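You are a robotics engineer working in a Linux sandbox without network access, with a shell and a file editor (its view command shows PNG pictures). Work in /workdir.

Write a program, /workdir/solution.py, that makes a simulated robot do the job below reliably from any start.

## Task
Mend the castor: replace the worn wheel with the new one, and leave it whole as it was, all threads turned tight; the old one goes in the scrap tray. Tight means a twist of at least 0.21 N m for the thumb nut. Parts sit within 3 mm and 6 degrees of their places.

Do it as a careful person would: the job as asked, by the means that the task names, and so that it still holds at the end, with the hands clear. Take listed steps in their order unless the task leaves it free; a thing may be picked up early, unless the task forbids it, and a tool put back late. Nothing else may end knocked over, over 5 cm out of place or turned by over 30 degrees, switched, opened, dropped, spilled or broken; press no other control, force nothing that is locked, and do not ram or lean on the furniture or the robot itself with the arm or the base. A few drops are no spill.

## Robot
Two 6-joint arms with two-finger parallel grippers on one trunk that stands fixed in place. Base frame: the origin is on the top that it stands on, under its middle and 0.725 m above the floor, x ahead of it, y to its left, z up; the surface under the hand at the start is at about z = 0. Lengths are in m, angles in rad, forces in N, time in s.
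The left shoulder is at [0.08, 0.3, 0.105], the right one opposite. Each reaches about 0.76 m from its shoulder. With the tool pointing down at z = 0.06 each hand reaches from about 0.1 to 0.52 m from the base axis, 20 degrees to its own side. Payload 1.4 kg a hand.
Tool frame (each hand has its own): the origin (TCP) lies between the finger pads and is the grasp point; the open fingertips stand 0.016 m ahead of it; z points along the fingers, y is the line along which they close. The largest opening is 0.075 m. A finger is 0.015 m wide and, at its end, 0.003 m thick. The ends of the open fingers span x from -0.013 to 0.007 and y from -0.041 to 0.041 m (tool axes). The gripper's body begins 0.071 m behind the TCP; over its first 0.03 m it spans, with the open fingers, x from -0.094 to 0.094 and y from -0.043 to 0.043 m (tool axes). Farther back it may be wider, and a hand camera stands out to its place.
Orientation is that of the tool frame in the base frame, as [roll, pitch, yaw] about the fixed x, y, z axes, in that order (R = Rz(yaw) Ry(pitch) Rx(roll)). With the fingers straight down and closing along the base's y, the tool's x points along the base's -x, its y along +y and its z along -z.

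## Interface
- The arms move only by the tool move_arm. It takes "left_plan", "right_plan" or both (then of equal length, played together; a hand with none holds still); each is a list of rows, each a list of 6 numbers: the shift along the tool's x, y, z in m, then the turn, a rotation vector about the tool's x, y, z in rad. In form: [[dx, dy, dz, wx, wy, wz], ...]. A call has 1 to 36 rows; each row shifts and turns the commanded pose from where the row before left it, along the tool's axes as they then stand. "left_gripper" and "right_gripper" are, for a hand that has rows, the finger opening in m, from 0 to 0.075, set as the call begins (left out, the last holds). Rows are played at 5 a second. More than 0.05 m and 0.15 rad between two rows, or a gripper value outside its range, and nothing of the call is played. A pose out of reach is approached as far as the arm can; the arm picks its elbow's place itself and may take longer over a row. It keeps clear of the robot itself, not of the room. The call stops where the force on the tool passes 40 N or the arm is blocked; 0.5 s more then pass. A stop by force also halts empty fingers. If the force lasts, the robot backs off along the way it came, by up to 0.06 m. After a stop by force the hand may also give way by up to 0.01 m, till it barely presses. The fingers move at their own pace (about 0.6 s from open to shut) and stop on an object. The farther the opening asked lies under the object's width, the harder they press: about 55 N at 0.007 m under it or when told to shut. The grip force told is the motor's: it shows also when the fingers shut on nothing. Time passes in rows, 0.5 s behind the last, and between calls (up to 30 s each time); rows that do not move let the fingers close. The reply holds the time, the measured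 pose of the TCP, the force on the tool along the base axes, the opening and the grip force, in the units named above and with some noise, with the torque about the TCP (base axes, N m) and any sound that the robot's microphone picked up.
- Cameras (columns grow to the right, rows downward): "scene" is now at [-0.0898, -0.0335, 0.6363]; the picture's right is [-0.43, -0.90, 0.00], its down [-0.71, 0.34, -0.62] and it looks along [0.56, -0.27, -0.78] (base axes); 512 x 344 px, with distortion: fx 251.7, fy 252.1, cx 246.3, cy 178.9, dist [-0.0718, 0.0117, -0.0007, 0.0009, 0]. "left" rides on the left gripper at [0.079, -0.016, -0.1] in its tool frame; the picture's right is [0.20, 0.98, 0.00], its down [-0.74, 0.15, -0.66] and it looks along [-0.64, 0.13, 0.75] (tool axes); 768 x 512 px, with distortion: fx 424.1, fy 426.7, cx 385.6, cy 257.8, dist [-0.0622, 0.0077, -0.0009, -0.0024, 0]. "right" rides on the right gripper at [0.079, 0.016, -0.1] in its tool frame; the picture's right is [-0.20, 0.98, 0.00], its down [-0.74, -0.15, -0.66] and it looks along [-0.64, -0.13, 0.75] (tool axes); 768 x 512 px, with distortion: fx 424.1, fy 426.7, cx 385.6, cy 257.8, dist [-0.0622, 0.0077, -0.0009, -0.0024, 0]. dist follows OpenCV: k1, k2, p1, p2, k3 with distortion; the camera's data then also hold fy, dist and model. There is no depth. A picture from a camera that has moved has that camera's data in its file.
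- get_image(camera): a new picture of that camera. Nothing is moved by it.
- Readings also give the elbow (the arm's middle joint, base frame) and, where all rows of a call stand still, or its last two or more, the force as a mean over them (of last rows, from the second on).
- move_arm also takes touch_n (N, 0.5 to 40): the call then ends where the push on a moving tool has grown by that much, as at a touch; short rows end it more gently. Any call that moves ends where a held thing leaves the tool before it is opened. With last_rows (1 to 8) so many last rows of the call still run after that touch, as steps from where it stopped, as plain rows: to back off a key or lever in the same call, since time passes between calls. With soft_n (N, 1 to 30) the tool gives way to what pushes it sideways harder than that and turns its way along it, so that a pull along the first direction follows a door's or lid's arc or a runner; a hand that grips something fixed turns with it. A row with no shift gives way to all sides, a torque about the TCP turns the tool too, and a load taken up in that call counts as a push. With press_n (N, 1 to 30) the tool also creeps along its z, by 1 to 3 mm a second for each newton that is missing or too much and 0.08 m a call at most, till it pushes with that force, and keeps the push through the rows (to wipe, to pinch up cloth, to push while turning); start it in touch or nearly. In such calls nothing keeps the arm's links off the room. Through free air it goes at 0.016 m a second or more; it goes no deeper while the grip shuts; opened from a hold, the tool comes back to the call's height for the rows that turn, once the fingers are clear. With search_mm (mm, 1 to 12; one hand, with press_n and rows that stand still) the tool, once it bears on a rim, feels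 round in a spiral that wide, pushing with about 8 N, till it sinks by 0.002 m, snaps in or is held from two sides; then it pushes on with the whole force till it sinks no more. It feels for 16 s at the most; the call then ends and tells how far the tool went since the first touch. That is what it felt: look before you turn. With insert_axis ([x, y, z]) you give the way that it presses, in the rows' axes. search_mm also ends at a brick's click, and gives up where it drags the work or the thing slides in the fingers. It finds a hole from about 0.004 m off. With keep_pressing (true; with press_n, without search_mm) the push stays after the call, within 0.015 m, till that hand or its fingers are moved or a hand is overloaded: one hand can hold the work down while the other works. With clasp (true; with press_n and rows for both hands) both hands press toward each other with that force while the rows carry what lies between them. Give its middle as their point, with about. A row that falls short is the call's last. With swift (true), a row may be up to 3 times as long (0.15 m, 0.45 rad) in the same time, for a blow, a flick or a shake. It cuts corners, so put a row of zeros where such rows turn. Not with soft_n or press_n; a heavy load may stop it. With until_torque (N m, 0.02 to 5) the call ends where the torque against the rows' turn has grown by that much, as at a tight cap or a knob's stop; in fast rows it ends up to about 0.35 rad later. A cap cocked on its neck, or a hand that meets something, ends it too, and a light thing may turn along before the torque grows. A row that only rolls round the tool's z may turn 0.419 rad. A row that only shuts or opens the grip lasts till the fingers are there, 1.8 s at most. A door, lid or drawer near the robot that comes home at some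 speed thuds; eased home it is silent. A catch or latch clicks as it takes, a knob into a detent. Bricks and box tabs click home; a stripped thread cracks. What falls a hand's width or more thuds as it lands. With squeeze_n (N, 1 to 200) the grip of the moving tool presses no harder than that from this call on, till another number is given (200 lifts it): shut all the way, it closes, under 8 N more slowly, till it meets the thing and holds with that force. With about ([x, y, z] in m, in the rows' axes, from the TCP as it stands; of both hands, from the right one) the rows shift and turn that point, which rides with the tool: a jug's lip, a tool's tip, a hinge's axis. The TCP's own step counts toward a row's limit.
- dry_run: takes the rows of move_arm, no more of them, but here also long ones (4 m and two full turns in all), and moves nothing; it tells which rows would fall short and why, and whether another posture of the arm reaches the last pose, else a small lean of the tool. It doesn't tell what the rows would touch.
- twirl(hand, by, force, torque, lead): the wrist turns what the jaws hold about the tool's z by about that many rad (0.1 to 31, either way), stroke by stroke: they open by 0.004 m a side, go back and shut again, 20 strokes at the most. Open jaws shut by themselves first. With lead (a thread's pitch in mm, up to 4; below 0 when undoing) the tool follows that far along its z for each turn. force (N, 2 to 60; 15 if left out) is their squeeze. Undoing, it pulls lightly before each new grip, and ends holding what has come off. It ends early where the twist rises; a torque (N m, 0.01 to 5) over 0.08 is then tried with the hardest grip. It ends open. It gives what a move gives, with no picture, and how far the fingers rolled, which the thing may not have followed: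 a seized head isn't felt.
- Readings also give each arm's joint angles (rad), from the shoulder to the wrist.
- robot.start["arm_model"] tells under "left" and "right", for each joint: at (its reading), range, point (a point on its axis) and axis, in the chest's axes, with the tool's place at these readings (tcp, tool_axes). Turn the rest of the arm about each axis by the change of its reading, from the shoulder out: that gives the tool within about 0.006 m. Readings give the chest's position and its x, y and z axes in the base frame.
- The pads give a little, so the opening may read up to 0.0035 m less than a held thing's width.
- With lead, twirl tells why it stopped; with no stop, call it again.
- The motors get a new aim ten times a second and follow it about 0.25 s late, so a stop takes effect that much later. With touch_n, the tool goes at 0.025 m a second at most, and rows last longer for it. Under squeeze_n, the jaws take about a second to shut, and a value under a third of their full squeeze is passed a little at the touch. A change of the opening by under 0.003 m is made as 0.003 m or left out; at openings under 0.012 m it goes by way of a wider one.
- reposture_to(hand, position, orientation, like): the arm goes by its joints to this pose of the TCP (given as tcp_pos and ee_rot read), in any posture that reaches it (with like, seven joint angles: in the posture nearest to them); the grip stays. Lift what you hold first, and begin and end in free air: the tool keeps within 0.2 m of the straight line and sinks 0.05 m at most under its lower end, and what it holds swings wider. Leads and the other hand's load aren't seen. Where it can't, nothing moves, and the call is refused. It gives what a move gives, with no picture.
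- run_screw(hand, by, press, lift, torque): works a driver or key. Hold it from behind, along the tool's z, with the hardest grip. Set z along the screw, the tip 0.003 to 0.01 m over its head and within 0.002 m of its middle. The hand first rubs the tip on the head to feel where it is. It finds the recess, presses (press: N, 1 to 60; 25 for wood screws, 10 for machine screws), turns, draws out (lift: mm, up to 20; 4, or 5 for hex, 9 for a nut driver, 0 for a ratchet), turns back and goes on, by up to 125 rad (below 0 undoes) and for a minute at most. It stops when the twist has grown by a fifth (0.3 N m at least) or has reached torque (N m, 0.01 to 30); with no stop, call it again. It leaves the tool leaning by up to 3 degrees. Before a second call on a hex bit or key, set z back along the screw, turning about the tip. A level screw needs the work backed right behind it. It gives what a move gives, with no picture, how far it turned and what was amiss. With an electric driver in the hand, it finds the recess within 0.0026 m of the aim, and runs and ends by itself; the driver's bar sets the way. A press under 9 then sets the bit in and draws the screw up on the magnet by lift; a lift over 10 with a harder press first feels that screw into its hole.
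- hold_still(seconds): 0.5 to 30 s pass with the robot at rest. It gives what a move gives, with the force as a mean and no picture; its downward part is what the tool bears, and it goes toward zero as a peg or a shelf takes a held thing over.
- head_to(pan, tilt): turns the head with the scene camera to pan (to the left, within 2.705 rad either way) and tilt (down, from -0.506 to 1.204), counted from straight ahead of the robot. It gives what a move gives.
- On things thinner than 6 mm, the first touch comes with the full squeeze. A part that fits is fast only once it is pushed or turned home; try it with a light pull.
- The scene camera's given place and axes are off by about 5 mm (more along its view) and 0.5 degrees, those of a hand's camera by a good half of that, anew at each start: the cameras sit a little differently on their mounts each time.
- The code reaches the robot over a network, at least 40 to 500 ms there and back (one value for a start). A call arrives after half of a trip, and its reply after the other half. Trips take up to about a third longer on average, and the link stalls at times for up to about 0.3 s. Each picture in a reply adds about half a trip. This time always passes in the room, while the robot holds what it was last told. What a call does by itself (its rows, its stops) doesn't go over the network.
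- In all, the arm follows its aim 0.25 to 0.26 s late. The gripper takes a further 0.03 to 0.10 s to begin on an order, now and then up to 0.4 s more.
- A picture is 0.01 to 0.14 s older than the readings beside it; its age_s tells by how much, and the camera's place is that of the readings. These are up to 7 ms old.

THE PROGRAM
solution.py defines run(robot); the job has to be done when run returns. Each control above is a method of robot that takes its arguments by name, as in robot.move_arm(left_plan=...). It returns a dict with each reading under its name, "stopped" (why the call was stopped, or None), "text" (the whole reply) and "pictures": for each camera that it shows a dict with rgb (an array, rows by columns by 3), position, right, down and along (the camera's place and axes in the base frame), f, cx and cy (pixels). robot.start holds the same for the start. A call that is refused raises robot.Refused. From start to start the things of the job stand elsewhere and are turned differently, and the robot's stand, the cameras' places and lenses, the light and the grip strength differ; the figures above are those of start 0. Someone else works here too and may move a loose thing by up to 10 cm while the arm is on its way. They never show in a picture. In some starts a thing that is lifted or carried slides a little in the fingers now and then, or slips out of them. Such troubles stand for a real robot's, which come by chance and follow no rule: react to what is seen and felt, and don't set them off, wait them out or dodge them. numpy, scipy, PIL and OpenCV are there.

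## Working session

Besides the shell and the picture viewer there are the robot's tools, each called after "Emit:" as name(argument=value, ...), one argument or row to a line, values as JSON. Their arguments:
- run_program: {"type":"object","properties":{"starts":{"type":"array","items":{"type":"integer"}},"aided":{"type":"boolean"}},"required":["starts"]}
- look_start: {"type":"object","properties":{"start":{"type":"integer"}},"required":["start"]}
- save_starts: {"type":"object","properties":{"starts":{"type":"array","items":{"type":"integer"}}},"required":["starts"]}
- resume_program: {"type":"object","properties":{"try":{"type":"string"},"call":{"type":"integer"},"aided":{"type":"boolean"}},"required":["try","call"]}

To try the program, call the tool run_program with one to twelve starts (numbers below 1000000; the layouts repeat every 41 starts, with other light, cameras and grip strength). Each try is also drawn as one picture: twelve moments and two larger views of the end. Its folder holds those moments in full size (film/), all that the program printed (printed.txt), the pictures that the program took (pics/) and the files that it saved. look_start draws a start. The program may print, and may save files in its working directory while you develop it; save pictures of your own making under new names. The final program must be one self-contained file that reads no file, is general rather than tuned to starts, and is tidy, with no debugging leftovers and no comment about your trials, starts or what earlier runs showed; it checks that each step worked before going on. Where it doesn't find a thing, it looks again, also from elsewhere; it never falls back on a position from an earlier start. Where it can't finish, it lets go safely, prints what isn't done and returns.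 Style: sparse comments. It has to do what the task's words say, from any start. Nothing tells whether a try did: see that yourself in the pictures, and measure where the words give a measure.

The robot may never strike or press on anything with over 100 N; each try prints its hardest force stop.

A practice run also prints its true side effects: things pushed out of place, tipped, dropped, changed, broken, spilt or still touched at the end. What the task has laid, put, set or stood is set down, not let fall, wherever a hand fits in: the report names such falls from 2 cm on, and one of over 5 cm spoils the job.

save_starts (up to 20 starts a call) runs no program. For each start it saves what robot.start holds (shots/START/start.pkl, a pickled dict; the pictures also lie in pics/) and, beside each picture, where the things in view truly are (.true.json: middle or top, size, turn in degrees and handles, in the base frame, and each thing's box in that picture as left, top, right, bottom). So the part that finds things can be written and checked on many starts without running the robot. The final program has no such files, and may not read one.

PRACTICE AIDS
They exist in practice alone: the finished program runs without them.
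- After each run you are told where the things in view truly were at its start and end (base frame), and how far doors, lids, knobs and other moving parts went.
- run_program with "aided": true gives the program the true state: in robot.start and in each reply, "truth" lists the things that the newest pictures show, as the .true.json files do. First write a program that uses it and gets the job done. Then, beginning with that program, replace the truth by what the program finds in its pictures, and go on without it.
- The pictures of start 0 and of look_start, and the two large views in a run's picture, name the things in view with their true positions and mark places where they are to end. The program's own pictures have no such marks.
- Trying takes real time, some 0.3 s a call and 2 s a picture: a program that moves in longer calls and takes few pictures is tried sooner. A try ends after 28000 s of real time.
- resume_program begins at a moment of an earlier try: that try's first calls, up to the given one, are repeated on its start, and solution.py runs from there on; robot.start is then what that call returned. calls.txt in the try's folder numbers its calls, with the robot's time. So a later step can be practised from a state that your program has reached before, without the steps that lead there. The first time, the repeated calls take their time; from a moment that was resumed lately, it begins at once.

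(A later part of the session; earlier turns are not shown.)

```bash
cd /workdir; ls; wc -l sol/*.py dev/hook.py; cat dev/mk.sh; cat sol/a.py
```

```text
dev
mont.py
pics
runs
shots
sol
sol_v1
solution.py
start0
summ.py
  329 sol/a.py
  148 sol/b.py
  197 sol/c.py
  181 sol/d.py
  446 sol/e.py
   74 dev/hook.py
 1375 total
#!/bin/bash
cd /workdir; cat sol/a.py sol/b.py sol/c.py sol/d.py sol/e.py "$@" > solution.py; python3 -c "import ast;ast.parse(open('solution.py').read())"
"""Replace the wheel of a castor that lies in its holder, axle upright.

Edge models of the castor and its parts are fitted to the hand cameras' pictures. The fits tell where
the parts are and also correct the arms' joint readings. Models are drawn in mm, all else is in m.
"""
import cv2
import numpy as np
from scipy.spatial import ConvexHull
from scipy.spatial.transform import Rotation

X, Y, Z = np.eye(3)
DOWN = np.diag([-1.0, 1.0, -1.0])
STILL = [0.0] * 6
DEG = np.pi / 180
PADS = np.array([-0.0005, 0, 0.0105])


class Trouble(Exception):
    """A step that did not work."""


class Slipped(Trouble):
    """The part has left the fingers."""


# ---------------------------------------------------------------- geometry

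def unit(v):
    v = np.asarray(v, float)
    return v / np.maximum(np.linalg.norm(v, axis=-1, keepdims=True), 1e-12)


def rot(v):
    return Rotation.from_rotvec(v).as_matrix()


def log(R):
    return Rotation.from_matrix(R).as_rotvec()


def pose(R=np.eye(3), p=(0, 0, 0)):
    T = np.eye(4)
    T[:3, :3], T[:3, 3] = R, p
    return T


def inv(T):
    return pose(T[:3, :3].T, -T[:3, :3].T @ T[:3, 3])


def apply(T, points):
    return np.asarray(points) @ T[:3, :3].T + T[:3, 3]


def moved(T, shift):
    return pose(T[:3, :3], T[:3, 3] + shift)


def twist(x, centre):
    R = rot(x[3:])
    return pose(R, centre - R @ centre + x[:3])


def nearest_rotation(columns):
    u, _, v = np.linalg.svd(np.array(columns, float).T)
    return u @ v


def turn_between(a, b):
    axis = np.cross(a, b)
    return rot(unit(axis) * np.arctan2(np.linalg.norm(axis), np.dot(a, b)))


def bearing(v):
    return np.arctan2(v[1], v[0])


def wrap(angle, period=2 * np.pi):
    return (angle + period / 2) % period - period / 2


def tilt(T):
    return np.arccos(min(1.0, abs(T[2, 2])))


def apart(a, b):
    return np.linalg.norm((np.asarray(a) - b)[..., :2], axis=-1)


# ---------------------------------------------------------------- pictures and edge models

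class Picture:
    def __init__(self, data):
        self.rgb = np.asarray(data['rgb'])
        self.size = np.array(self.rgb.shape[1::-1])
        self.pose = pose(nearest_rotation([data['right'], data['down'], data['along']]), data['position'])
        self.f = np.array([data['f'], data.get('fy', data['f'])])
        self.c = np.array([data['cx'], data['cy']])
        self.dist = np.array(data.get('dist', np.zeros(5)), float)
        self.image = cv2.GaussianBlur(np.sqrt(self.rgb.astype(np.float32) + 12) * 16, (0, 0), 0.8)
        self.maps = None

    def project(self, points):
        x, y = np.clip(points[..., :2] / np.maximum(points[..., 2:], 1e-3), -1.7, 1.7).T
        k1, k2, p1, p2, k3 = self.dist
        r = x * x + y * y
        g = 1 + r * (k1 + r * (k2 + r * k3))
        bent = [x * g + 2 * p1 * x * y + p2 * (r + 2 * x * x), y * g + p1 * (r + 2 * y * y) + 2 * p2 * x * y]
        return np.array(bent).T * self.f + self.c

    def ray(self, uv):
        flat = ((np.asarray(uv, float) - self.c) / self.f).reshape(1, 1, 2)
        return unit([*cv2.undistortPoints(flat, np.eye(3), self.dist).ravel(), 1])

    def shows(self, points):
        uv = self.project(points)
        return (points[..., 2] > 0.02) & ((uv > 3) & (uv < self.size - 4)).all(-1)

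    def sample(self, uv):
        uv = uv.astype(np.float32)
        return cv2.remap(self.image, uv[..., 0], uv[..., 1], cv2.INTER_LINEAR,
                         borderMode=cv2.BORDER_REPLICATE)

    def edge_maps(self):
        """How much each pixel looks like an edge, for twelve directions."""
        if self.maps is None:
            smooth = cv2.GaussianBlur(self.image, (0, 0), 0.8)
            gx, gy = cv2.Sobel(smooth, -1, 1, 0) / 8, cv2.Sobel(smooth, -1, 0, 1) / 8
            xx, xy, yy = (a.sum(2) for a in (gx * gx, gx * gy, gy * gy))
            size = np.sqrt(xx + yy)
            maps = []
            for c, s in zip(np.cos(np.arange(12) * np.pi / 12), np.sin(np.arange(12) * np.pi / 12)):
                share = (c * c * xx + 2 * c * s * xy + s * s * yy) / (size * size + 1e-6)
                maps.append(cv2.GaussianBlur((share ** 6 - 0.226) * size / (size + 4), (0, 0), 1.6))
            self.maps = np.array(maps, np.float32)
        return self.maps


class Shape:
    """Samples along the edges of a rigid thing, and convex solids that hide what is behind it.

    A sample holds: place, tangent, the normals of its two faces, rounding, and for a pole its side."""

    def __init__(self, step=2.5):
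        self.step, self.edges, self.solids = step, np.zeros((0, 14)), []

    def add(self, other, shift):
        edges = other.edges.copy()
        edges[:, :3] += shift
        self.edges = np.vstack([self.edges, edges])
        self.solids += [np.c_[s[:, :3], s[:, 3] + s[:, :3] @ shift] for s in other.solids]

    def edge(self, points, tangent, n1, n2, radius=0, side=0):
        one = np.ones((len(points), 1))
        columns = [points / 1e3, unit(tangent), unit(n1), unit(n2), radius / 1e3, side]
        self.edges = np.vstack([self.edges, np.hstack([c * one for c in columns])])

    def line(self, a, b, n1=Z, n2=Z, radius=0, side=0, step=None):
        a, b = np.array(a, float), np.array(b, float)
        n = max(1, round(np.linalg.norm(b - a) / (step or self.step)))
        self.edge(a + np.outer((np.arange(n) + 0.5) / n, b - a), b - a, n1, n2, radius, side)

    def ring(self, r, z, n1=(0, 1), n2=(0, 1), at=(0, 0), radius=0, arc=(0, 2 * np.pi)):
        n = max(2, round((arc[1] - arc[0]) * max(r, 5) / self.step))
        a = arc[0] + (np.arange(n) + 0.5) / n * (arc[1] - arc[0])
        out = np.c_[np.cos(a), np.sin(a), 0 * a]
        self.edge(out * r + [*at, z], np.cross(Z, out), out * n1[0] + Z * n1[1], out * n2[0] + Z * n2[1],
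                  radius)

    def solid(self, points):
        planes = np.unique(np.round(ConvexHull(np.array(points, float)).equations, 5), axis=0)
        self.solids.append(planes * [1, 1, 1, -1e-3])

    def block(self, low, high):
        self.solid([(x, y, z) for x in (low[0], high[0]) for y in (low[1], high[1])
                    for z in (low[2], high[2])])

    def sector(self, profile, angles=np.arange(12) * np.pi / 6, at=(0, 0)):
        self.solid([(at[0] + r * np.cos(a), at[1] + r * np.sin(a), z) for a in angles for r, z in profile])

    def pole(self, r, z0, z1, at=(0, 0)):
        for side in (-1, 1):
            self.line([*at, z0], [*at, z1], X, X, r, side)
        self.sector([(r, z0), (r, z1)], at=at)

    def box(self, low, high, r):
        low, high, axes = np.array(low, float), np.array(high, float), np.eye(3)
        for a, b, c in ((0, 1, 2), (1, 2, 0), (2, 0, 1)):
            for sb, sc in ((-1, -1), (-1, 1), (1, -1), (1, 1)):
                start = np.where(axes[b] * sb + axes[c] * sc > 0, high - r, low + r)
                self.line(start, start + axes[a] * (high - low - 2 * r), axes[b] * sb, axes[c] * sc, r)
        self.block(low + 0.45 * r, high - 0.45 * r)

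    def slab(self, x, y0, y1, z0, z1, corner, r):
        """A plate with round corners and edges."""
        centres = [(x - corner, y1 - corner), (corner - x, y1 - corner),
                   (corner - x, y0 + corner), (x - corner, y0 + corner)]
        for z, n in ((z0 + r, -1), (z1 - r, 1)):
            for k, out in enumerate((X, Y, -X, -Y)):
                a, b = (np.r_[c, z] + out * (corner - r) for c in (centres[k - 1], centres[k]))
                self.line(a, b, out, n * Z, r)
                self.ring(corner - r, z, (1, 0), (0, n), centres[k], r, (k * np.pi / 2, (k + 1) * np.pi / 2))
        self.solid([(cx + (corner - r / 2) * dx, cy + (corner - r / 2) * dy, z) for cx, cy in centres
                    for dx, dy in ((1, 0), (0, 1), (-1, 0), (0, -1)) for z in (z0 + r / 2, z1 - r / 2)])

    def seen(self, T):
        """Points and tangents in the camera's frame, and weights: 0 for edges that face away."""
        c, t, n1, n2, r, side = np.split(self.edges, [3, 6, 9, 12, 13], axis=1)
        eye = inv(T)[:3, 3] - c
        eye -= (eye * t).sum(1, keepdims=True) * t
        sine = np.clip(r / np.linalg.norm(eye, axis=1, keepdims=True), 0, 0.9)
        eye, middle = unit(eye), unit(n1 + n2)
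        f1, f2 = ((eye * n).sum(1, keepdims=True) > 0 for n in (n1, n2))
        out = np.cross(t, eye)
        out *= np.where(side != 0, side, np.sign((out * middle).sum(1, keepdims=True)))
        crease = f1 & f2 & (side == 0)
        points = c + r * np.where(crease, middle, out * np.sqrt(1 - sine ** 2) + eye * sine)
        weight = (f1 | f2 | (side != 0)) * np.where(crease & (r > 0), 0.15, 1)
        return apply(T, points), t @ T[:3, :3].T, weight[:, 0]

    def holds(self, T, points, margin):
        local = apply(inv(T), points)
        return any((local @ planes[:, :3].T < planes[:, 3] + margin).all(1).any() for planes in self.solids)

    def hides(self, T, points, grow):
        eye = inv(T)[:3, 3]
        rays = apply(inv(T), points) - eye
        hidden = np.zeros(len(points), bool)
        for planes in self.solids:
            slope = rays @ planes[:, :3].T
            t = (planes[:, 3] + grow - planes[:, :3] @ eye) / np.where(slope == 0, 1e-12, slope)
            hidden |= np.where(slope < 0, t, 0).max(1) < np.minimum(np.where(slope >= 0, t, 1).min(1), 1)
        return hidden


class Fit:
    def __init__(self, T, cov, hits=0.0, score=0.0):
        self.pose, self.cov, self.hits, self.score = T, cov, hits, score


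def visible(pic, shape, T, screens):
    points, _, weight = shape.seen(T)
    index = np.flatnonzero((weight > 0) & pic.shows(points))
    for screen, place, grow in [(shape, T, -0.0004), *screens]:
        index = index[~screen.hides(place, points[index], grow)]
    return index


def outline(pic, points, tangents):
    """Pixels, normals and foreshortening of edge samples."""
    uv = pic.project(points)
    step = pic.project(points + 1e-4 * tangents) - uv
    length = np.linalg.norm(step, axis=1) * points[:, 2] / (1e-4 * pic.f[0])
    return uv, unit(step[:, ::-1] * [-1, 1]), np.minimum(length, 1)


def nearest_edges(pic, uv, normal, spread):
    """The likeliest edge pixel along each normal, and its strength from 0 to 1."""
    reach = np.ceil(2 * spread + 0.5)
    steps = np.arange(-reach - 1.5, reach + 1.51, 0.5)
    across = uv[:, None] + steps[:, None] * normal[:, None]
    along = (normal[:, ::-1] * [1, -1])[:, None]
    profile = np.mean([pic.sample(across + k * along) for k in (-2.4, -1.2, 0, 1.2, 2.4)], axis=0)
    slope = np.linalg.norm(profile[:, 2:] - profile[:, :-2], axis=2)
    a, b, c = slope[:, :-2], slope[:, 1:-1], slope[:, 2:]
    offset = steps[2:-2] + np.clip(0.25 * (a - c) / np.minimum(a - 2 * b + c, -1e-6), -0.5, 0.5)
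    strength = np.where((b >= a) & (b > c), b * b / (b * b + 16), 0)
    merit = strength * np.sqrt(b) * np.exp(-0.5 * (offset / (1.3 * spread)) ** 2)
    best = np.arange(len(uv)), merit.argmax(1)
    return uv + normal * offset[best][:, None], strength[best]


def refine(pic, shape, T, screens, centre, slack, prior=None, axes=None, widest=6):
    """Fit a pose to the edges. slack is the prior's spread along and about the axes, at the centre."""
    prior = T if prior is None else prior
    basis = np.kron(np.eye(2), prior[:3, :3] if axes is None else axes)
    stiffness = basis @ np.diag(1 / np.square(slack)) @ basis.T
    for stage, spread in enumerate(s for s in (6, 4, 2.5, 1.5, 1.2, 1) if s <= widest):
        if stage in (0, 2):
            index = visible(pic, shape, T, screens)
        if len(index) < 6:
            return Fit(T, np.linalg.inv(stiffness))
        points, tangents, weight = (a[index] for a in shape.seen(T))
        uv, normal, length = outline(pic, points, tangents)
        weight = weight * length
        goal, strength = nearest_edges(pic, uv, normal, spread)
        for _ in range(3):
            c, uv = apply(T, centre), pic.project(points)
            g = np.stack([((pic.project(points + 1e-6 * e) - uv) * normal).sum(1) for e in (X, Y, Z)], 1)
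            J = np.hstack([g, np.cross(points - c, g)]) / 1e-6
            miss = ((goal - uv) * normal).sum(1)
            w = weight * strength / (1 + (miss / (0.6 * spread)) ** 2) ** 2 / (0.8 * spread) ** 2
            pull = np.r_[apply(prior, centre) - c, log(prior[:3, :3] @ T[:3, :3].T)]
            H = J.T @ (J * w[:, None]) + stiffness
            change = twist(np.linalg.solve(H, J.T @ (w * miss) + stiffness @ pull), c)
            T, points = change @ T, apply(change, points)
    hits = (weight * strength * np.exp(-0.5 * (miss / 0.8) ** 2)).sum()
    return Fit(T, np.linalg.inv(H), hits, hits / weight.sum())


def slide(pic, shape, T, screens, centre, reach, turns=(0,), scales=(1,)):
    """Shift, turn and scale the outline in the picture. Gives (merit, pose) for the best matches."""
    index = visible(pic, shape, T, screens)
    if len(index) < 12:
        return []
    points, tangents, weight = (a[index[::len(index) // 350 + 1]] for a in shape.seen(T))
    c, maps, found = apply(T, centre), pic.edge_maps(), []
    shifts = np.arange(-reach, reach + 1, 2)
    for turn in turns:
        for scale in scales:
            change = twist(np.r_[c * (1 / scale - 1), unit(c) * turn], c)
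            uv, normal, length = outline(pic, apply(change, points), tangents @ change[:3, :3].T)
            bins = np.round(bearing(normal.T) * 12 / np.pi).astype(int) % 12
            merit = np.zeros((len(shifts),) * 2, np.float32)
            for k, (u, v), w in zip(bins, np.round(uv).astype(int) - reach, weight * length):
                i, j = max(0, (1 - v) // 2), max(0, (1 - u) // 2)
                patch = maps[k, v + 2 * i:max(0, v + 2 * reach + 1):2, u + 2 * j:max(0, u + 2 * reach + 1):2]
                merit[i:i + patch.shape[0], j:j + patch.shape[1]] += w * patch
            merit /= (weight * length).sum()
            peaks = (merit == cv2.dilate(merit, np.ones((5, 5)))) & (merit > 0.6 * merit.max())
            found += [(merit[i, j], shifts[[j, i]], change) for i, j in zip(*np.nonzero(peaks))]
    best = []
    for merit, shift, change in sorted(found, key=lambda f: -f[0])[:60]:
        if len(best) < 3 and all(np.hypot(*(shift - b[1])) > 5 for b in best):
            swing = turn_between(unit(c), pic.ray(pic.project(c) + shift))
            best.append((merit, shift, pose(swing) @ change @ T))
    return [(merit, place) for merit, _, place in best]
```

```bash
cd /workdir; cat sol/b.py; cat sol/c.py
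```

```text
# ---------------------------------------------------------------- the things
# The castor's frame: origin on the table under the axle, z up, the holder toward -y.
# A part's frame: origin in the middle of its underside.

def fork_shape():
    s = Shape()
    s.box([-50.2, -165.1, 8.2], [50.2, 39.5, 24.1], 3.7)
    s.box([-23.8, -155.9, 18], [23.8, -128.4, 76.9], 2.5)
    s.box([-19.3, -106.1, 31.4], [19.3, -72.1, 93.6], 2.3)
    s.slab(17.3, -105, 17, 24, 32.6, 10, 1)
    s.ring(11, 37.2, (1, 0), (0, 1))
    s.pole(6, 38, 92)
    for y, top in ((0, 127.6), (-88, 118.7)):
        s.pole(4, 94, top - 1, (0, y))
        s.ring(3, top, (1, 1), (0, 1), (0, y))
    mat = [(-91.1, -456, 8.6), (130.9, -456, 8.6), (130.9, 456, 8.6), (-91.1, 456, 8.6)]
    for k in range(4):
        s.line(mat[k - 1], mat[k], step=8)
    return s


def wheel_shape():
    s = Shape()
    s.ring(18, 44, (1, 0), (0, 1))
    s.pole(18, 30, 44)
    s.ring(12.95, 44)
    s.ring(6.3, 44)
    s.ring(43.85, 35, (-1, 0), (0, 1))
    s.ring(51, 36)
    s.ring(58, 35, (0.15, 1), (1, 0.6))
    s.ring(61.4, 29.4, (1, 0.6), (1, 0), radius=0.3)
    s.ring(61.4, 14.6, (1, 0), (1, -0.6), radius=0.3)
    s.sector([(18, 0), (46, 15), (46, 29), (18, 30)])
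    tyre = [(45.5, 9), (45.5, 35), (57.5, 34.5), (61, 29), (61, 15), (57.5, 9.5)]
    for k in range(16):
        s.sector(tyre, np.array([k, k + 1]) * np.pi / 8)
    return s


def bush_shape(r, bore, height):
    s = Shape(1.5)
    s.ring(r, height, (1, 0), (0, 1))
    s.ring(r, 0, (1, 0), (0, -1))
    s.ring(bore, height)
    s.pole(r, 0, height)
    return s


def cap_shape():
    s = Shape(1.5)
    s.ring(9.05, 0, (1, 0), (0, -1))
    s.ring(9.05, 11.7, (1, 0), (1, 1.5), radius=0.01)
    s.pole(9.05, 0, 11.7)
    s.sector([(9, 11), (5, 14.5)])
    return s


def plate_shape():
    s = Shape()
    s.slab(17, -61, 61, 0, 10, 9.5, 1)
    for y in (-44, 44):
        s.ring(4.3, 9.6, at=(0, y))
    return s


def tray_shape():
    s = Shape(4)
    for k, out in enumerate((X, Y, -X, -Y)):
        along = np.cross(Z, out)
        s.line(84.5 * out - 72 * along + 27.5 * Z, 84.5 * out + 72 * along + 27.5 * Z)
        s.ring(12.5, 27.5, at=72 * (out + along)[:2], arc=(k * np.pi / 2, (k + 1) * np.pi / 2))
        s.solid([r * out + t * along + z * Z for r in (80, 84) for t in (-80, 80) for z in (0, 27)])
    return s


def finger_outline(gap):
    s = Shape(1.8)
    for side in (-1, 1):
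        corners = np.array([(-39.76, 0, -30), (-6.9, 0, 15.06), (5.77, 0, 15.31), (5.77, 2.81, 15.31),
                            (6.78, 7.03, -12.83), (7.26, 21.56, -48.82)])
        corners[:, 1] = side * (gap * 500 + corners[:, 1])
        for a, b in zip(corners, corners[1:]):
            s.line(a + 0.7 * unit(b - a), b - 0.7 * unit(b - a), X, X)
    return s


def hand_shape(gap):
    s = Shape()
    sections = [(-7, 6, 2.9, 15.5), (-27.5, 7, 7.1, -13), (-54, 7.5, 22, -49), (-54, 7.5, 23, -75)]
    for side in (-1, 1):
        for pair in zip(sections, sections[1:]):
            s.solid([(x, side * (gap * 500 + y), z) for far, near, thick, z in pair
                     for x in (far, near) for y in (0, thick)])
    s.block([-60, -70, -90], [9, 70, -57])
    return s


def hand_points(gap):
    """Points over the hand's outside, for keeping it clear of things."""
    z = np.arange(15.5, -58, -8)
    far, thick = (np.interp(-z, [-15.5, 13, 49], v) for v in ([-7, -27.5, -54], [3, 7, 22]))
    fingers = [(x, side * (gap * 500 + y), h) for h, f, t in zip(z, far, thick) for side in (-1, 1)
               for x in np.linspace(f, 7, 5) for y in (0, t)]
    rail = [(x, y, -57) for x in np.linspace(-60, 10, 8) for y in np.linspace(-80, 80, 17)]
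    body = [(x, y, -71) for x in np.linspace(-94, 100, 20) for y in np.linspace(-48, 48, 10)]
    return np.array(fingers + rail + body) / 1e3


class Thing:
    """Something that lies on the table. turns: the turns about its axis that look different."""

    def __init__(self, name, shape, radius, height, turns=(0,)):
        self.name, self.shape, self.turns = name, shape, np.array(turns) * DEG
        self.radius, self.height = radius / 1e3, height / 1e3
        self.middle = Z * self.height / 2
        self.pose, self.seated = None, False

    def stances(self):
        """The ways it may lie, likeliest first: its poses over the ground under its middle."""
        return [[pose(rot(Z * turn)) for turn in self.turns]]


class Part(Thing):
    """A part of the castor. tips: how high over its underside the fingertips grip it."""

    def __init__(self, name, shape, radius, height, width, seat, tips, squeeze, turns=(0,)):
        super().__init__(name, shape, radius, height, turns)
        self.width, self.tips, self.squeeze = width / 1e3, tips / 1e3, squeeze
        self.seat = np.array(seat) / 1e3
        self.free = 0.1187 if seat[1] < -80 else 0.1276
        self.entry = 0.093 if seat[2] < 90 else 0.1187 if seat[1] else self.free
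        self.gap = self.width + 0.016
        self.seated, self.proud, self.offset = True, 0, None

    def hold(self, lean):
        """The part's pose in the tool's frame, for a grip that leans outward about the closing line."""
        R = rot(Z * np.pi / 2) @ rot(-Y * lean) @ DOWN
        pads = Z * (self.tips + 0.005 + 0.0064 * abs(np.sin(lean)))
        return inv(pose(R, pads - R @ PADS))


class Wheel(Part):
    def __init__(self, name):
        super().__init__(name, wheel_shape(), 62, 44, 36, (0, 0, 37), 32, 45)

    def stances(self):
        tilts = [rot(rot(Z * a) @ X * 14 * DEG) for a in np.arange(8) * np.pi / 4]
        return super().stances() + [[pose(R, self.middle - R @ self.middle) for R in tilts]]
# ---------------------------------------------------------------- the arms

def heading_of(T):
    """Where a downward tool faces: away from its camera."""
    return bearing(T[:3, 1]) - np.pi / 2


def standing(point, heading):
    """The pose of an upright part whose y axis has this heading."""
    return pose(rot(Z * (heading - np.pi / 2)), point)


class Arm:
    """Kinematics, a running estimate of the readings' errors, and moves to true poses."""
    JOINTS = [0, 1, 3, 4, 5, 6]
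    PLAY = np.array([0.2, 0.1, 0.1, 0.15, 0.2, 0.25]) * DEG

    def __init__(self, job, name):
        self.job, self.name = job, name
        model, chest = job.now['arm_model'][name], np.array(job.now['chest position'])
        self.rest, self.limits = np.array(model['at'])[self.JOINTS], np.array(model['range'])[self.JOINTS]
        self.pivots = np.array(model['point'])[self.JOINTS] + chest
        self.axes = unit(np.array(model['axis'])[self.JOINTS])
        self.home = pose(nearest_rotation(model['tool_axes']), model['tcp'] + chest)
        # joint offsets, shift of the base, and joint play that holds only near where it was seen
        self.error = np.zeros(15)
        self.cov = np.diag(np.r_[np.array([2, 0.7, 0.7, 3, 3, 4]) * DEG, [0.012] * 3, self.PLAY] ** 2)
        self.seen_at = None
        self.mount = None
        self.load = None
        self.descent = []
        self.aim = self.reading()

    def forward(self, q):
        T, axes, pivots = np.eye(4), [], []
        for axis, pivot, angle in zip(self.axes, self.pivots, q - self.rest):
            axes.append(T[:3, :3] @ axis)
            pivots.append(apply(T, pivot))
            T = T @ twist(np.r_[0, 0, 0, axis * angle], pivot)
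        T = T @ self.home
        return T, np.hstack([np.cross(axes, T[:3, 3] - pivots), axes]).T

    def inverse(self, goal, q):
        for _ in range(30):
            T, J = self.forward(q)
            miss = np.r_[goal[:3, 3] - T[:3, 3], log(goal[:3, :3] @ T[:3, :3].T)]
            if np.abs(miss).max() < 2e-5:
                return q
            step = np.linalg.solve(J.T @ J + 1e-5 * np.eye(6), J.T @ miss)
            q = q + step * min(1, 0.4 / np.abs(step).max())
        return None

    def sense(self, what):
        return np.array(self.job.now[f'{self.name}_{what}'])

    def reading(self):
        return pose(Rotation.from_euler('xyz', self.sense('ee_rot')).as_matrix(), self.sense('tcp_pos'))

    def joints(self):
        told = self.sense('joint angles')[self.JOINTS]
        q = self.inverse(self.reading(), told)
        return told if q is None else q

    def play_kept(self, q):
        return np.zeros(6) if self.seen_at is None else np.exp(-np.abs(q - self.seen_at) / 0.15)

    def at(self):
        """Where the tool truly is."""
        q = self.joints()
        return moved(self.forward(q + self.error[:6] + self.error[9:] * self.play_kept(q))[0], self.error[6:9])

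    def solve(self, goal):
        """The joint readings at which the tool truly has this pose."""
        q = self.rest.copy()
        azimuth = self.azimuth(goal[:3, 3])
        q[0], q[5] = azimuth * self.axes[0, 2], wrap(heading_of(goal) - azimuth) * self.axes[5, 2]
        q = self.inverse(moved(goal, -self.error[6:9]), q)
        if q is None:
            return None
        q = q - self.error[:6]
        return q - self.error[9:] * self.play_kept(q)

    def learn(self, seen, noise):
        q = self.joints()
        kept = self.play_kept(q)
        fade = np.r_[np.ones(9), kept]
        before = self.error = self.error * fade
        drift = np.r_[[0] * 6, [1e-8] * 3, self.PLAY ** 2 * (1.25 - kept ** 2)]
        self.cov = self.cov * np.outer(fade, fade) + np.diag(drift)
        self.seen_at = q
        for _ in range(2):
            T, J = self.forward(q + self.error[:6] + self.error[9:])
            H = np.hstack([J, np.eye(6)[:, :3], J])
            miss = np.r_[seen[:3, 3] - T[:3, 3] - self.error[6:9], log(seen[:3, :3] @ T[:3, :3].T)]
            gain = self.cov @ H.T @ np.linalg.inv(H @ self.cov @ H.T + noise)
            self.error = before + gain @ (miss + H @ (self.error - before))
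        self.cov = self.cov - gain @ H @ self.cov

    def azimuth(self, point):
        return bearing(point - self.pivots[0])

    def reaches(self, *goals, margin=0.015):
        for goal in goals:
            q = self.solve(goal)
            if q is None or np.minimum(q - self.limits[:, 0], self.limits[:, 1] - q).min() < margin:
                return False
        return True

    def leaning(self, goal, pivot=None):
        """This pose, leaned outward as far as the wrist needs."""
        pivot = apply(goal, PADS) if pivot is None else pivot
        across = rot(Z * self.azimuth(pivot)) @ Y
        for lean in np.r_[0:8, 8:60:2] * DEG:
            T = twist(np.r_[0, 0, 0, -lean * across], pivot) @ goal
            if self.reaches(T):
                return T
        raise Trouble(f'the {self.name} arm cannot reach {np.round(goal[:3, 3], 2)}')

    def overlook(self, point, distance, yaw=0):
        """A pose that points at this place from above."""
        R = rot(Z * (self.azimuth(point) + yaw)) @ DOWN
        return self.leaning(pose(R, point + Z * distance), point)

    def play(self, rows, gap=None, **options):
        """Gives why the rows were not played to their end, or None."""
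        if gap is not None:
            options[self.name + '_gripper'] = float(gap)
        for first in range(0, len(rows), 36):
            some = rows[first:first + 36]
            reply = self.job.now = self.job.robot.move_arm(**{self.name + '_plan': some}, **options)
            stop = reply['stopped'] or next((key for key in reply if 'reach' in key), None)
            for row in some:
                self.aim = self.aim @ pose(rot(row[3:]), row[:3])
            if stop or 'press_n' in options:
                self.aim = self.reading()
            if self.load and self.sense('finger_gap') < self.load.width - 0.007:
                raise Slipped(f'the {self.load.name} slipped out of the fingers')
            if stop:
                return stop
        return None

    def must(self, stop):
        if stop:
            raise Trouble(f'the {self.name} arm was stopped: {stop}')

    def rows_through(self, path):
        rows, T = [], self.aim
        for goal in path:
            step = inv(T) @ goal
            rows.append([*np.round(step[:3, 3], 4).tolist(), *np.round(log(step[:3, :3]), 3).tolist()])
            T = T @ pose(rot(rows[-1][3:]), rows[-1][:3])
        return rows

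    def go(self, *goals, step=0.04, turn=0.14, trim=False, **options):
        """Move through true poses. With trim, the present lag behind the aim is made up for."""
        q = self.inverse(self.aim, self.joints())
        q = self.joints() if q is None else q
        lag = q - self.joints() if trim else 0
        path = [self.aim]
        for goal in goals:
            end = self.solve(goal)
            if end is None:
                raise Trouble(f'the {self.name} arm cannot reach {np.round(goal[:3, 3], 2)}')
            count, excess = 1, 2
            while excess > 1:
                leg = [self.forward(q + (end + lag - q) * (k + 1) / count)[0] for k in range(count)]
                hops = [inv(a) @ b for a, b in zip(path[-1:] + leg, leg)]
                excess = max(max(np.linalg.norm(h[:3, 3]) / step, np.linalg.norm(log(h[:3, :3])) / turn)
                             for h in hops)
                count = max(count + 1, int(count * excess))
            path, q = path + leg, end + lag
        return self.play(self.rows_through(path[1:]), **options)

    def settle(self, goal, tolerance=0.001):
        """Go down to this pose and make up for the lag. False if the hand lands on something."""
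        push = max(0, self.sense('wrist_force')[2])
        for k in range(3):
            stop = self.go(goal, step=0.004, trim=k > 0)
            miss = (self.at() - goal)[:3, 3]
            if stop or miss[2] > 0.002 and self.sense('wrist_force')[2] > push + 10:
                return False
            if np.abs(miss).max() < tolerance:
                break
        return True

    def shut(self, squeeze):
        self.play([STILL] * 2, 0, squeeze_n=squeeze)

    def open(self, gap):
        self.load = None
        self.play([STILL], gap)

    def holding(self):
        """Where the held part is."""
        return self.at() @ self.load.offset
```

```bash
cd /workdir; cat sol/d.py
```

```text
# ---------------------------------------------------------------- seeing

class View:
    """A picture with the transform from the base frame to its camera, and what blocks the sight."""

    def __init__(self, pic, T, screens):
        self.pic, self.T, self.screens = pic, T, screens


class Bench:
    """What is known about the things and the hands, kept up to date by looking."""

    def __init__(self, robot):
        self.robot, self.now = robot, robot.start
        self.arms = self.left, self.right = Arm(self, 'left'), Arm(self, 'right')
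        self.fork, self.castor = fork_shape(), None
        nut = bush_shape(14.7, 4.25, 13.75)
        self.cap = Part('cap', cap_shape(), 9, 15, 18, (0, 0, 119), 1.5, 25)
        self.axle_nut = Part('axle nut', nut, 15, 14, 29.5, (0, 0, 104), 2, 28)
        self.rear_nut = Part('rear nut', nut, 15, 14, 29.5, (0, -88, 104), 2, 28)
        self.plate = Part('side plate', plate_shape(), 62, 10, 34, (0, -44, 94), 1.5, 40, range(0, 180, 12))
        self.spacer = Part('spacer', bush_shape(11, 6.35, 12.1), 11, 12, 22, (0, 0, 81), 2, 25)
        self.worn, self.new = Wheel('worn wheel'), Wheel('new wheel')
        self.new.seated = False
        self.tray = Thing('scrap tray', tray_shape(), 100, 28, range(0, 90, 10))
        self.parts = [self.cap, self.axle_nut, self.rear_nut, self.plate, self.spacer, self.worn, self.new]

    def assembly(self, without=None):
        shape = Shape()
        shape.add(self.fork, np.zeros(3))
        for part in self.parts:
            if part.seated and part is not without:
                shape.add(part.shape, part.seat + Z * part.proud)
        return shape

    def lying(self, without=None):
        return [t for t in [self.tray, *self.parts] if t.pose is not None and t is not without]

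    def obstacles(self, without=None):
        return [(self.assembly(without), self.castor)] + [(t.shape, t.pose) for t in self.lying(without)]

    def on_board(self, point):
        """How far this place lies inside the board's edge."""
        x, y, _ = apply(inv(self.castor), point).T
        return np.minimum(0.115 - abs(x - 0.02), 0.46 - abs(y))

    def ground(self, point):
        return np.array([point[0], point[1], 0.0086 if self.on_board(point) > 0 else 0])

    def picture(self, camera):
        return Picture(self.robot.get_image(camera=camera)['pictures'][camera])

    def measure_mount(self, arm, pic):
        """Find the hand camera's place on the hand by the outline of the open fingers."""
        shape, told = finger_outline(0.075), inv(pic.pose) @ arm.reading()
        starts = slide(pic, shape, told, [], np.zeros(3), 50, scales=(0.92, 0.96, 1, 1.04, 1.08))
        slack = [0.004] * 3 + [0.003] * 3
        fit = max((refine(pic, shape, S, [], np.zeros(3), slack, told) for _, S in starts),
                  key=lambda f: f.hits)
        arm.mount = fit.pose
        return fit.score > 0.5

    def measure_castor(self, pic):
        """Find the castor in a scene picture, starting from what is yellow like its cap."""
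        r, g, b = cv2.GaussianBlur(pic.rgb.astype(np.float32), (0, 0), 1).transpose(2, 0, 1)
        yellow = (np.minimum(0.8 * r, g) - b) / (r + g + 60)
        yellow -= cv2.GaussianBlur(yellow, (0, 0), 5)
        rows, columns = np.nonzero(yellow == cv2.dilate(yellow, np.ones((9, 9))))
        shape, centre, spots, starts = self.assembly(), np.array([0, -0.04, 0.08]), [], []
        for k in np.argsort(-yellow[rows, columns])[:60]:
            ray = pic.pose[:3, :3] @ pic.ray((columns[k], rows[k]))
            point = pic.pose[:3, 3] + ray * (0.127 - pic.pose[2, 3]) / min(ray[2], -0.01)
            if 0.1 < point[0] < 0.45 and abs(point[1]) < 0.4:
                spots.append(point * [1, 1, 0])
        for point in spots[:4]:
            for heading in np.arange(0, 360, 8) * DEG:
                T = inv(pic.pose) @ standing(point, heading)
                starts += slide(pic, shape, T, [], centre, 6)[:1]
        slack, axes = [0.01, 0.01, 0.002, 0.005, 0.005, 0.1], pic.pose[:3, :3].T
        fits = [refine(pic, shape, S, [], centre, slack, axes=axes, widest=2.5)
                for _, S in sorted(starts, key=lambda s: -s[0])[:4]]
        fit = self.fit = max(fits, key=lambda f: f.hits, default=None)
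        if fit and fit.score > 0.45:
            T = pic.pose @ fit.pose
            self.castor = standing(apply(T, Z * 0.08) * [1, 1, 0], bearing(T[:3, 1]))
            return View(pic, fit.pose @ inv(self.castor), [])

    def look(self, arm, without=None):
        """Take a hand picture; measure the held part, and the hand's place by the castor."""
        pic, hand = self.picture(arm.name), hand_shape(arm.sense('finger_gap'))
        screens = [(hand, arm.mount, 0.0015)]
        if arm.load:
            self.measure_load(arm, pic, [(hand, arm.mount, 0.0006)])
            screens.append((arm.load.shape, arm.mount @ arm.load.offset, 0.002))
        self.measure_hand(arm, pic, screens, self.assembly(without))
        return View(pic, arm.mount @ inv(arm.at()), screens)

    def measure_load(self, arm, pic, screens):
        part, axes = arm.load, arm.mount[:3, :3]
        up, middle = unit(part.offset[:3, 2] * [1, 0, 1]), apply(part.offset, part.middle) * [1, 0, 1]
        squared = np.array([-Y, np.cross(Y, up), up]).T
        T = arm.mount @ pose(squared, middle - squared @ part.middle)
        slack = np.array([0.001, 0.0004, 0.001, 0.01, 0.03, 0.01])
        fit = refine(pic, part.shape, T, screens, part.middle, slack, axes=axes, widest=2.5)
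        for _, start in slide(pic, part.shape, T, screens, part.middle, 36, scales=(0.94, 1, 1.06)):
            other = refine(pic, part.shape, start, screens, part.middle, slack * [6, 1, 6, 1, 6, 1], T, axes)
            if other.hits > 1.12 * fit.hits + 2:
                fit = other
        part.offset, part.fit = inv(arm.mount) @ fit.pose, fit

    def measure_hand(self, arm, pic, screens, shape):
        T, centre, fits = arm.mount @ inv(arm.at()) @ self.castor, (0, -0.04, 0.08), []
        if arm.seen_at is not None:
            fits.append(refine(pic, shape, T, screens, centre, [0.004] * 3 + [0.015] * 3))
        if not fits or fits[0].score < 0.55 and len(visible(pic, shape, T, screens)) > 300:
            reach = 50 if fits else 110
            starts = slide(pic, shape, T, screens, centre, reach, np.arange(-8, 9, 2) * DEG, (0.93, 1, 1.07))
            fits += [refine(pic, shape, S, screens, centre, [0.01] * 3 + [0.1] * 3) for _, S in starts]
        fit = arm.fit = max(fits, key=lambda f: f.hits, default=Fit(T, None))
        if fit.score > 0.5 and fit.hits > 40:
            camera = self.castor @ inv(fit.pose)
            seen = camera @ arm.mount
            G = np.kron(np.eye(2), camera[:3, :3])
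            G[:3, 3:] = np.cross(np.eye(3), seen[:3, 3] - apply(self.castor, centre)) @ camera[:3, :3]
            doubt = 4 + (250 / fit.hits) ** 2
            arm.learn(seen, doubt * G @ fit.cov @ G.T + np.diag([5e-5] * 3 + [5e-4] * 3) ** 2)

    def screens(self, view, thing):
        return view.screens + [(shape, view.T @ T, 0.001) for shape, T in self.obstacles(thing)]

    def match(self, view, thing, guesses, reach, scales=(1,)):
        """The pose near one of the guesses at which the thing shows best, or None."""
        screens, eye, starts = self.screens(view, thing), inv(view.T)[:3, 3], []
        for guess in guesses:
            middle = apply(guess, thing.middle)
            for merit, S in slide(view.pic, thing.shape, view.T @ guess, screens, thing.middle, reach,
                                  scales=scales):
                ray = apply(inv(view.T) @ S, thing.middle) - eye
                level = eye + ray * (middle[2] - eye[2]) / ray[2]
                if all(apart(level, t.pose[:3, 3]) > 0.012 for t in self.lying(thing) if t is not self.tray):
                    starts.append((merit, moved(guess, eye + ray - middle), moved(guess, level - middle)))
        swing = 0.15 if isinstance(thing, Wheel) else 0.03
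        slack, fits = [0.02, 0.02, 0.003, swing, swing, 0.2], []
        for _, start, prior in sorted(starts, key=lambda s: -s[0])[:8]:
            fit = refine(view.pic, thing.shape, view.T @ start, screens, thing.middle, slack, view.T @ prior,
                         view.T[:3, :3])
            if fit.score > 0.45 and fit.hits > 0.2 * thing.shape.seen(fit.pose)[2].sum():
                fits.append(fit)
        fit = thing.fit = max(fits, key=lambda f: f.hits * f.score, default=None)
        return fit and inv(view.T) @ fit.pose

    def locate(self, view, thing):
        """Measure a lying thing where it is expected."""
        found = self.match(view, thing, [thing.pose], 36, (0.96, 1, 1.04))
        if found is not None:
            thing.pose = found
        return found is not None

    def search(self, view, thing):
        """Look for a thing all over the table in this view."""
        pic, eye, spots = view.pic, inv(view.T), []
        step = 32 if isinstance(thing, Wheel) and pic.size[0] < 600 else 80
        for u in np.arange(step / 2, pic.size[0], step):
            for v in np.arange(step / 2, pic.size[1], step):
                ray = eye[:3, :3] @ pic.ray((u, v))
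                point = eye[:3, 3] + ray * (thing.middle[2] - eye[2, 3]) / min(ray[2], -0.01)
                x, y, _ = apply(inv(self.castor), point)
                if -0.3 < x < 0.2 and abs(y) < 0.6 and apart(point, eye[:3, 3]) < 3 * eye[2, 3]:
                    spots.append(self.ground(point))
        best = None
        for stances in thing.stances():
            found = self.match(view, thing, [moved(S, p) for p in spots for S in stances], step // 2 + 6)
            if found is not None and (best is None or thing.fit.score > best[0]):
                best = thing.fit.score, found
            if best and best[0] > 0.65:
                break
        if best:
            thing.pose = best[1]
        return best is not None
```

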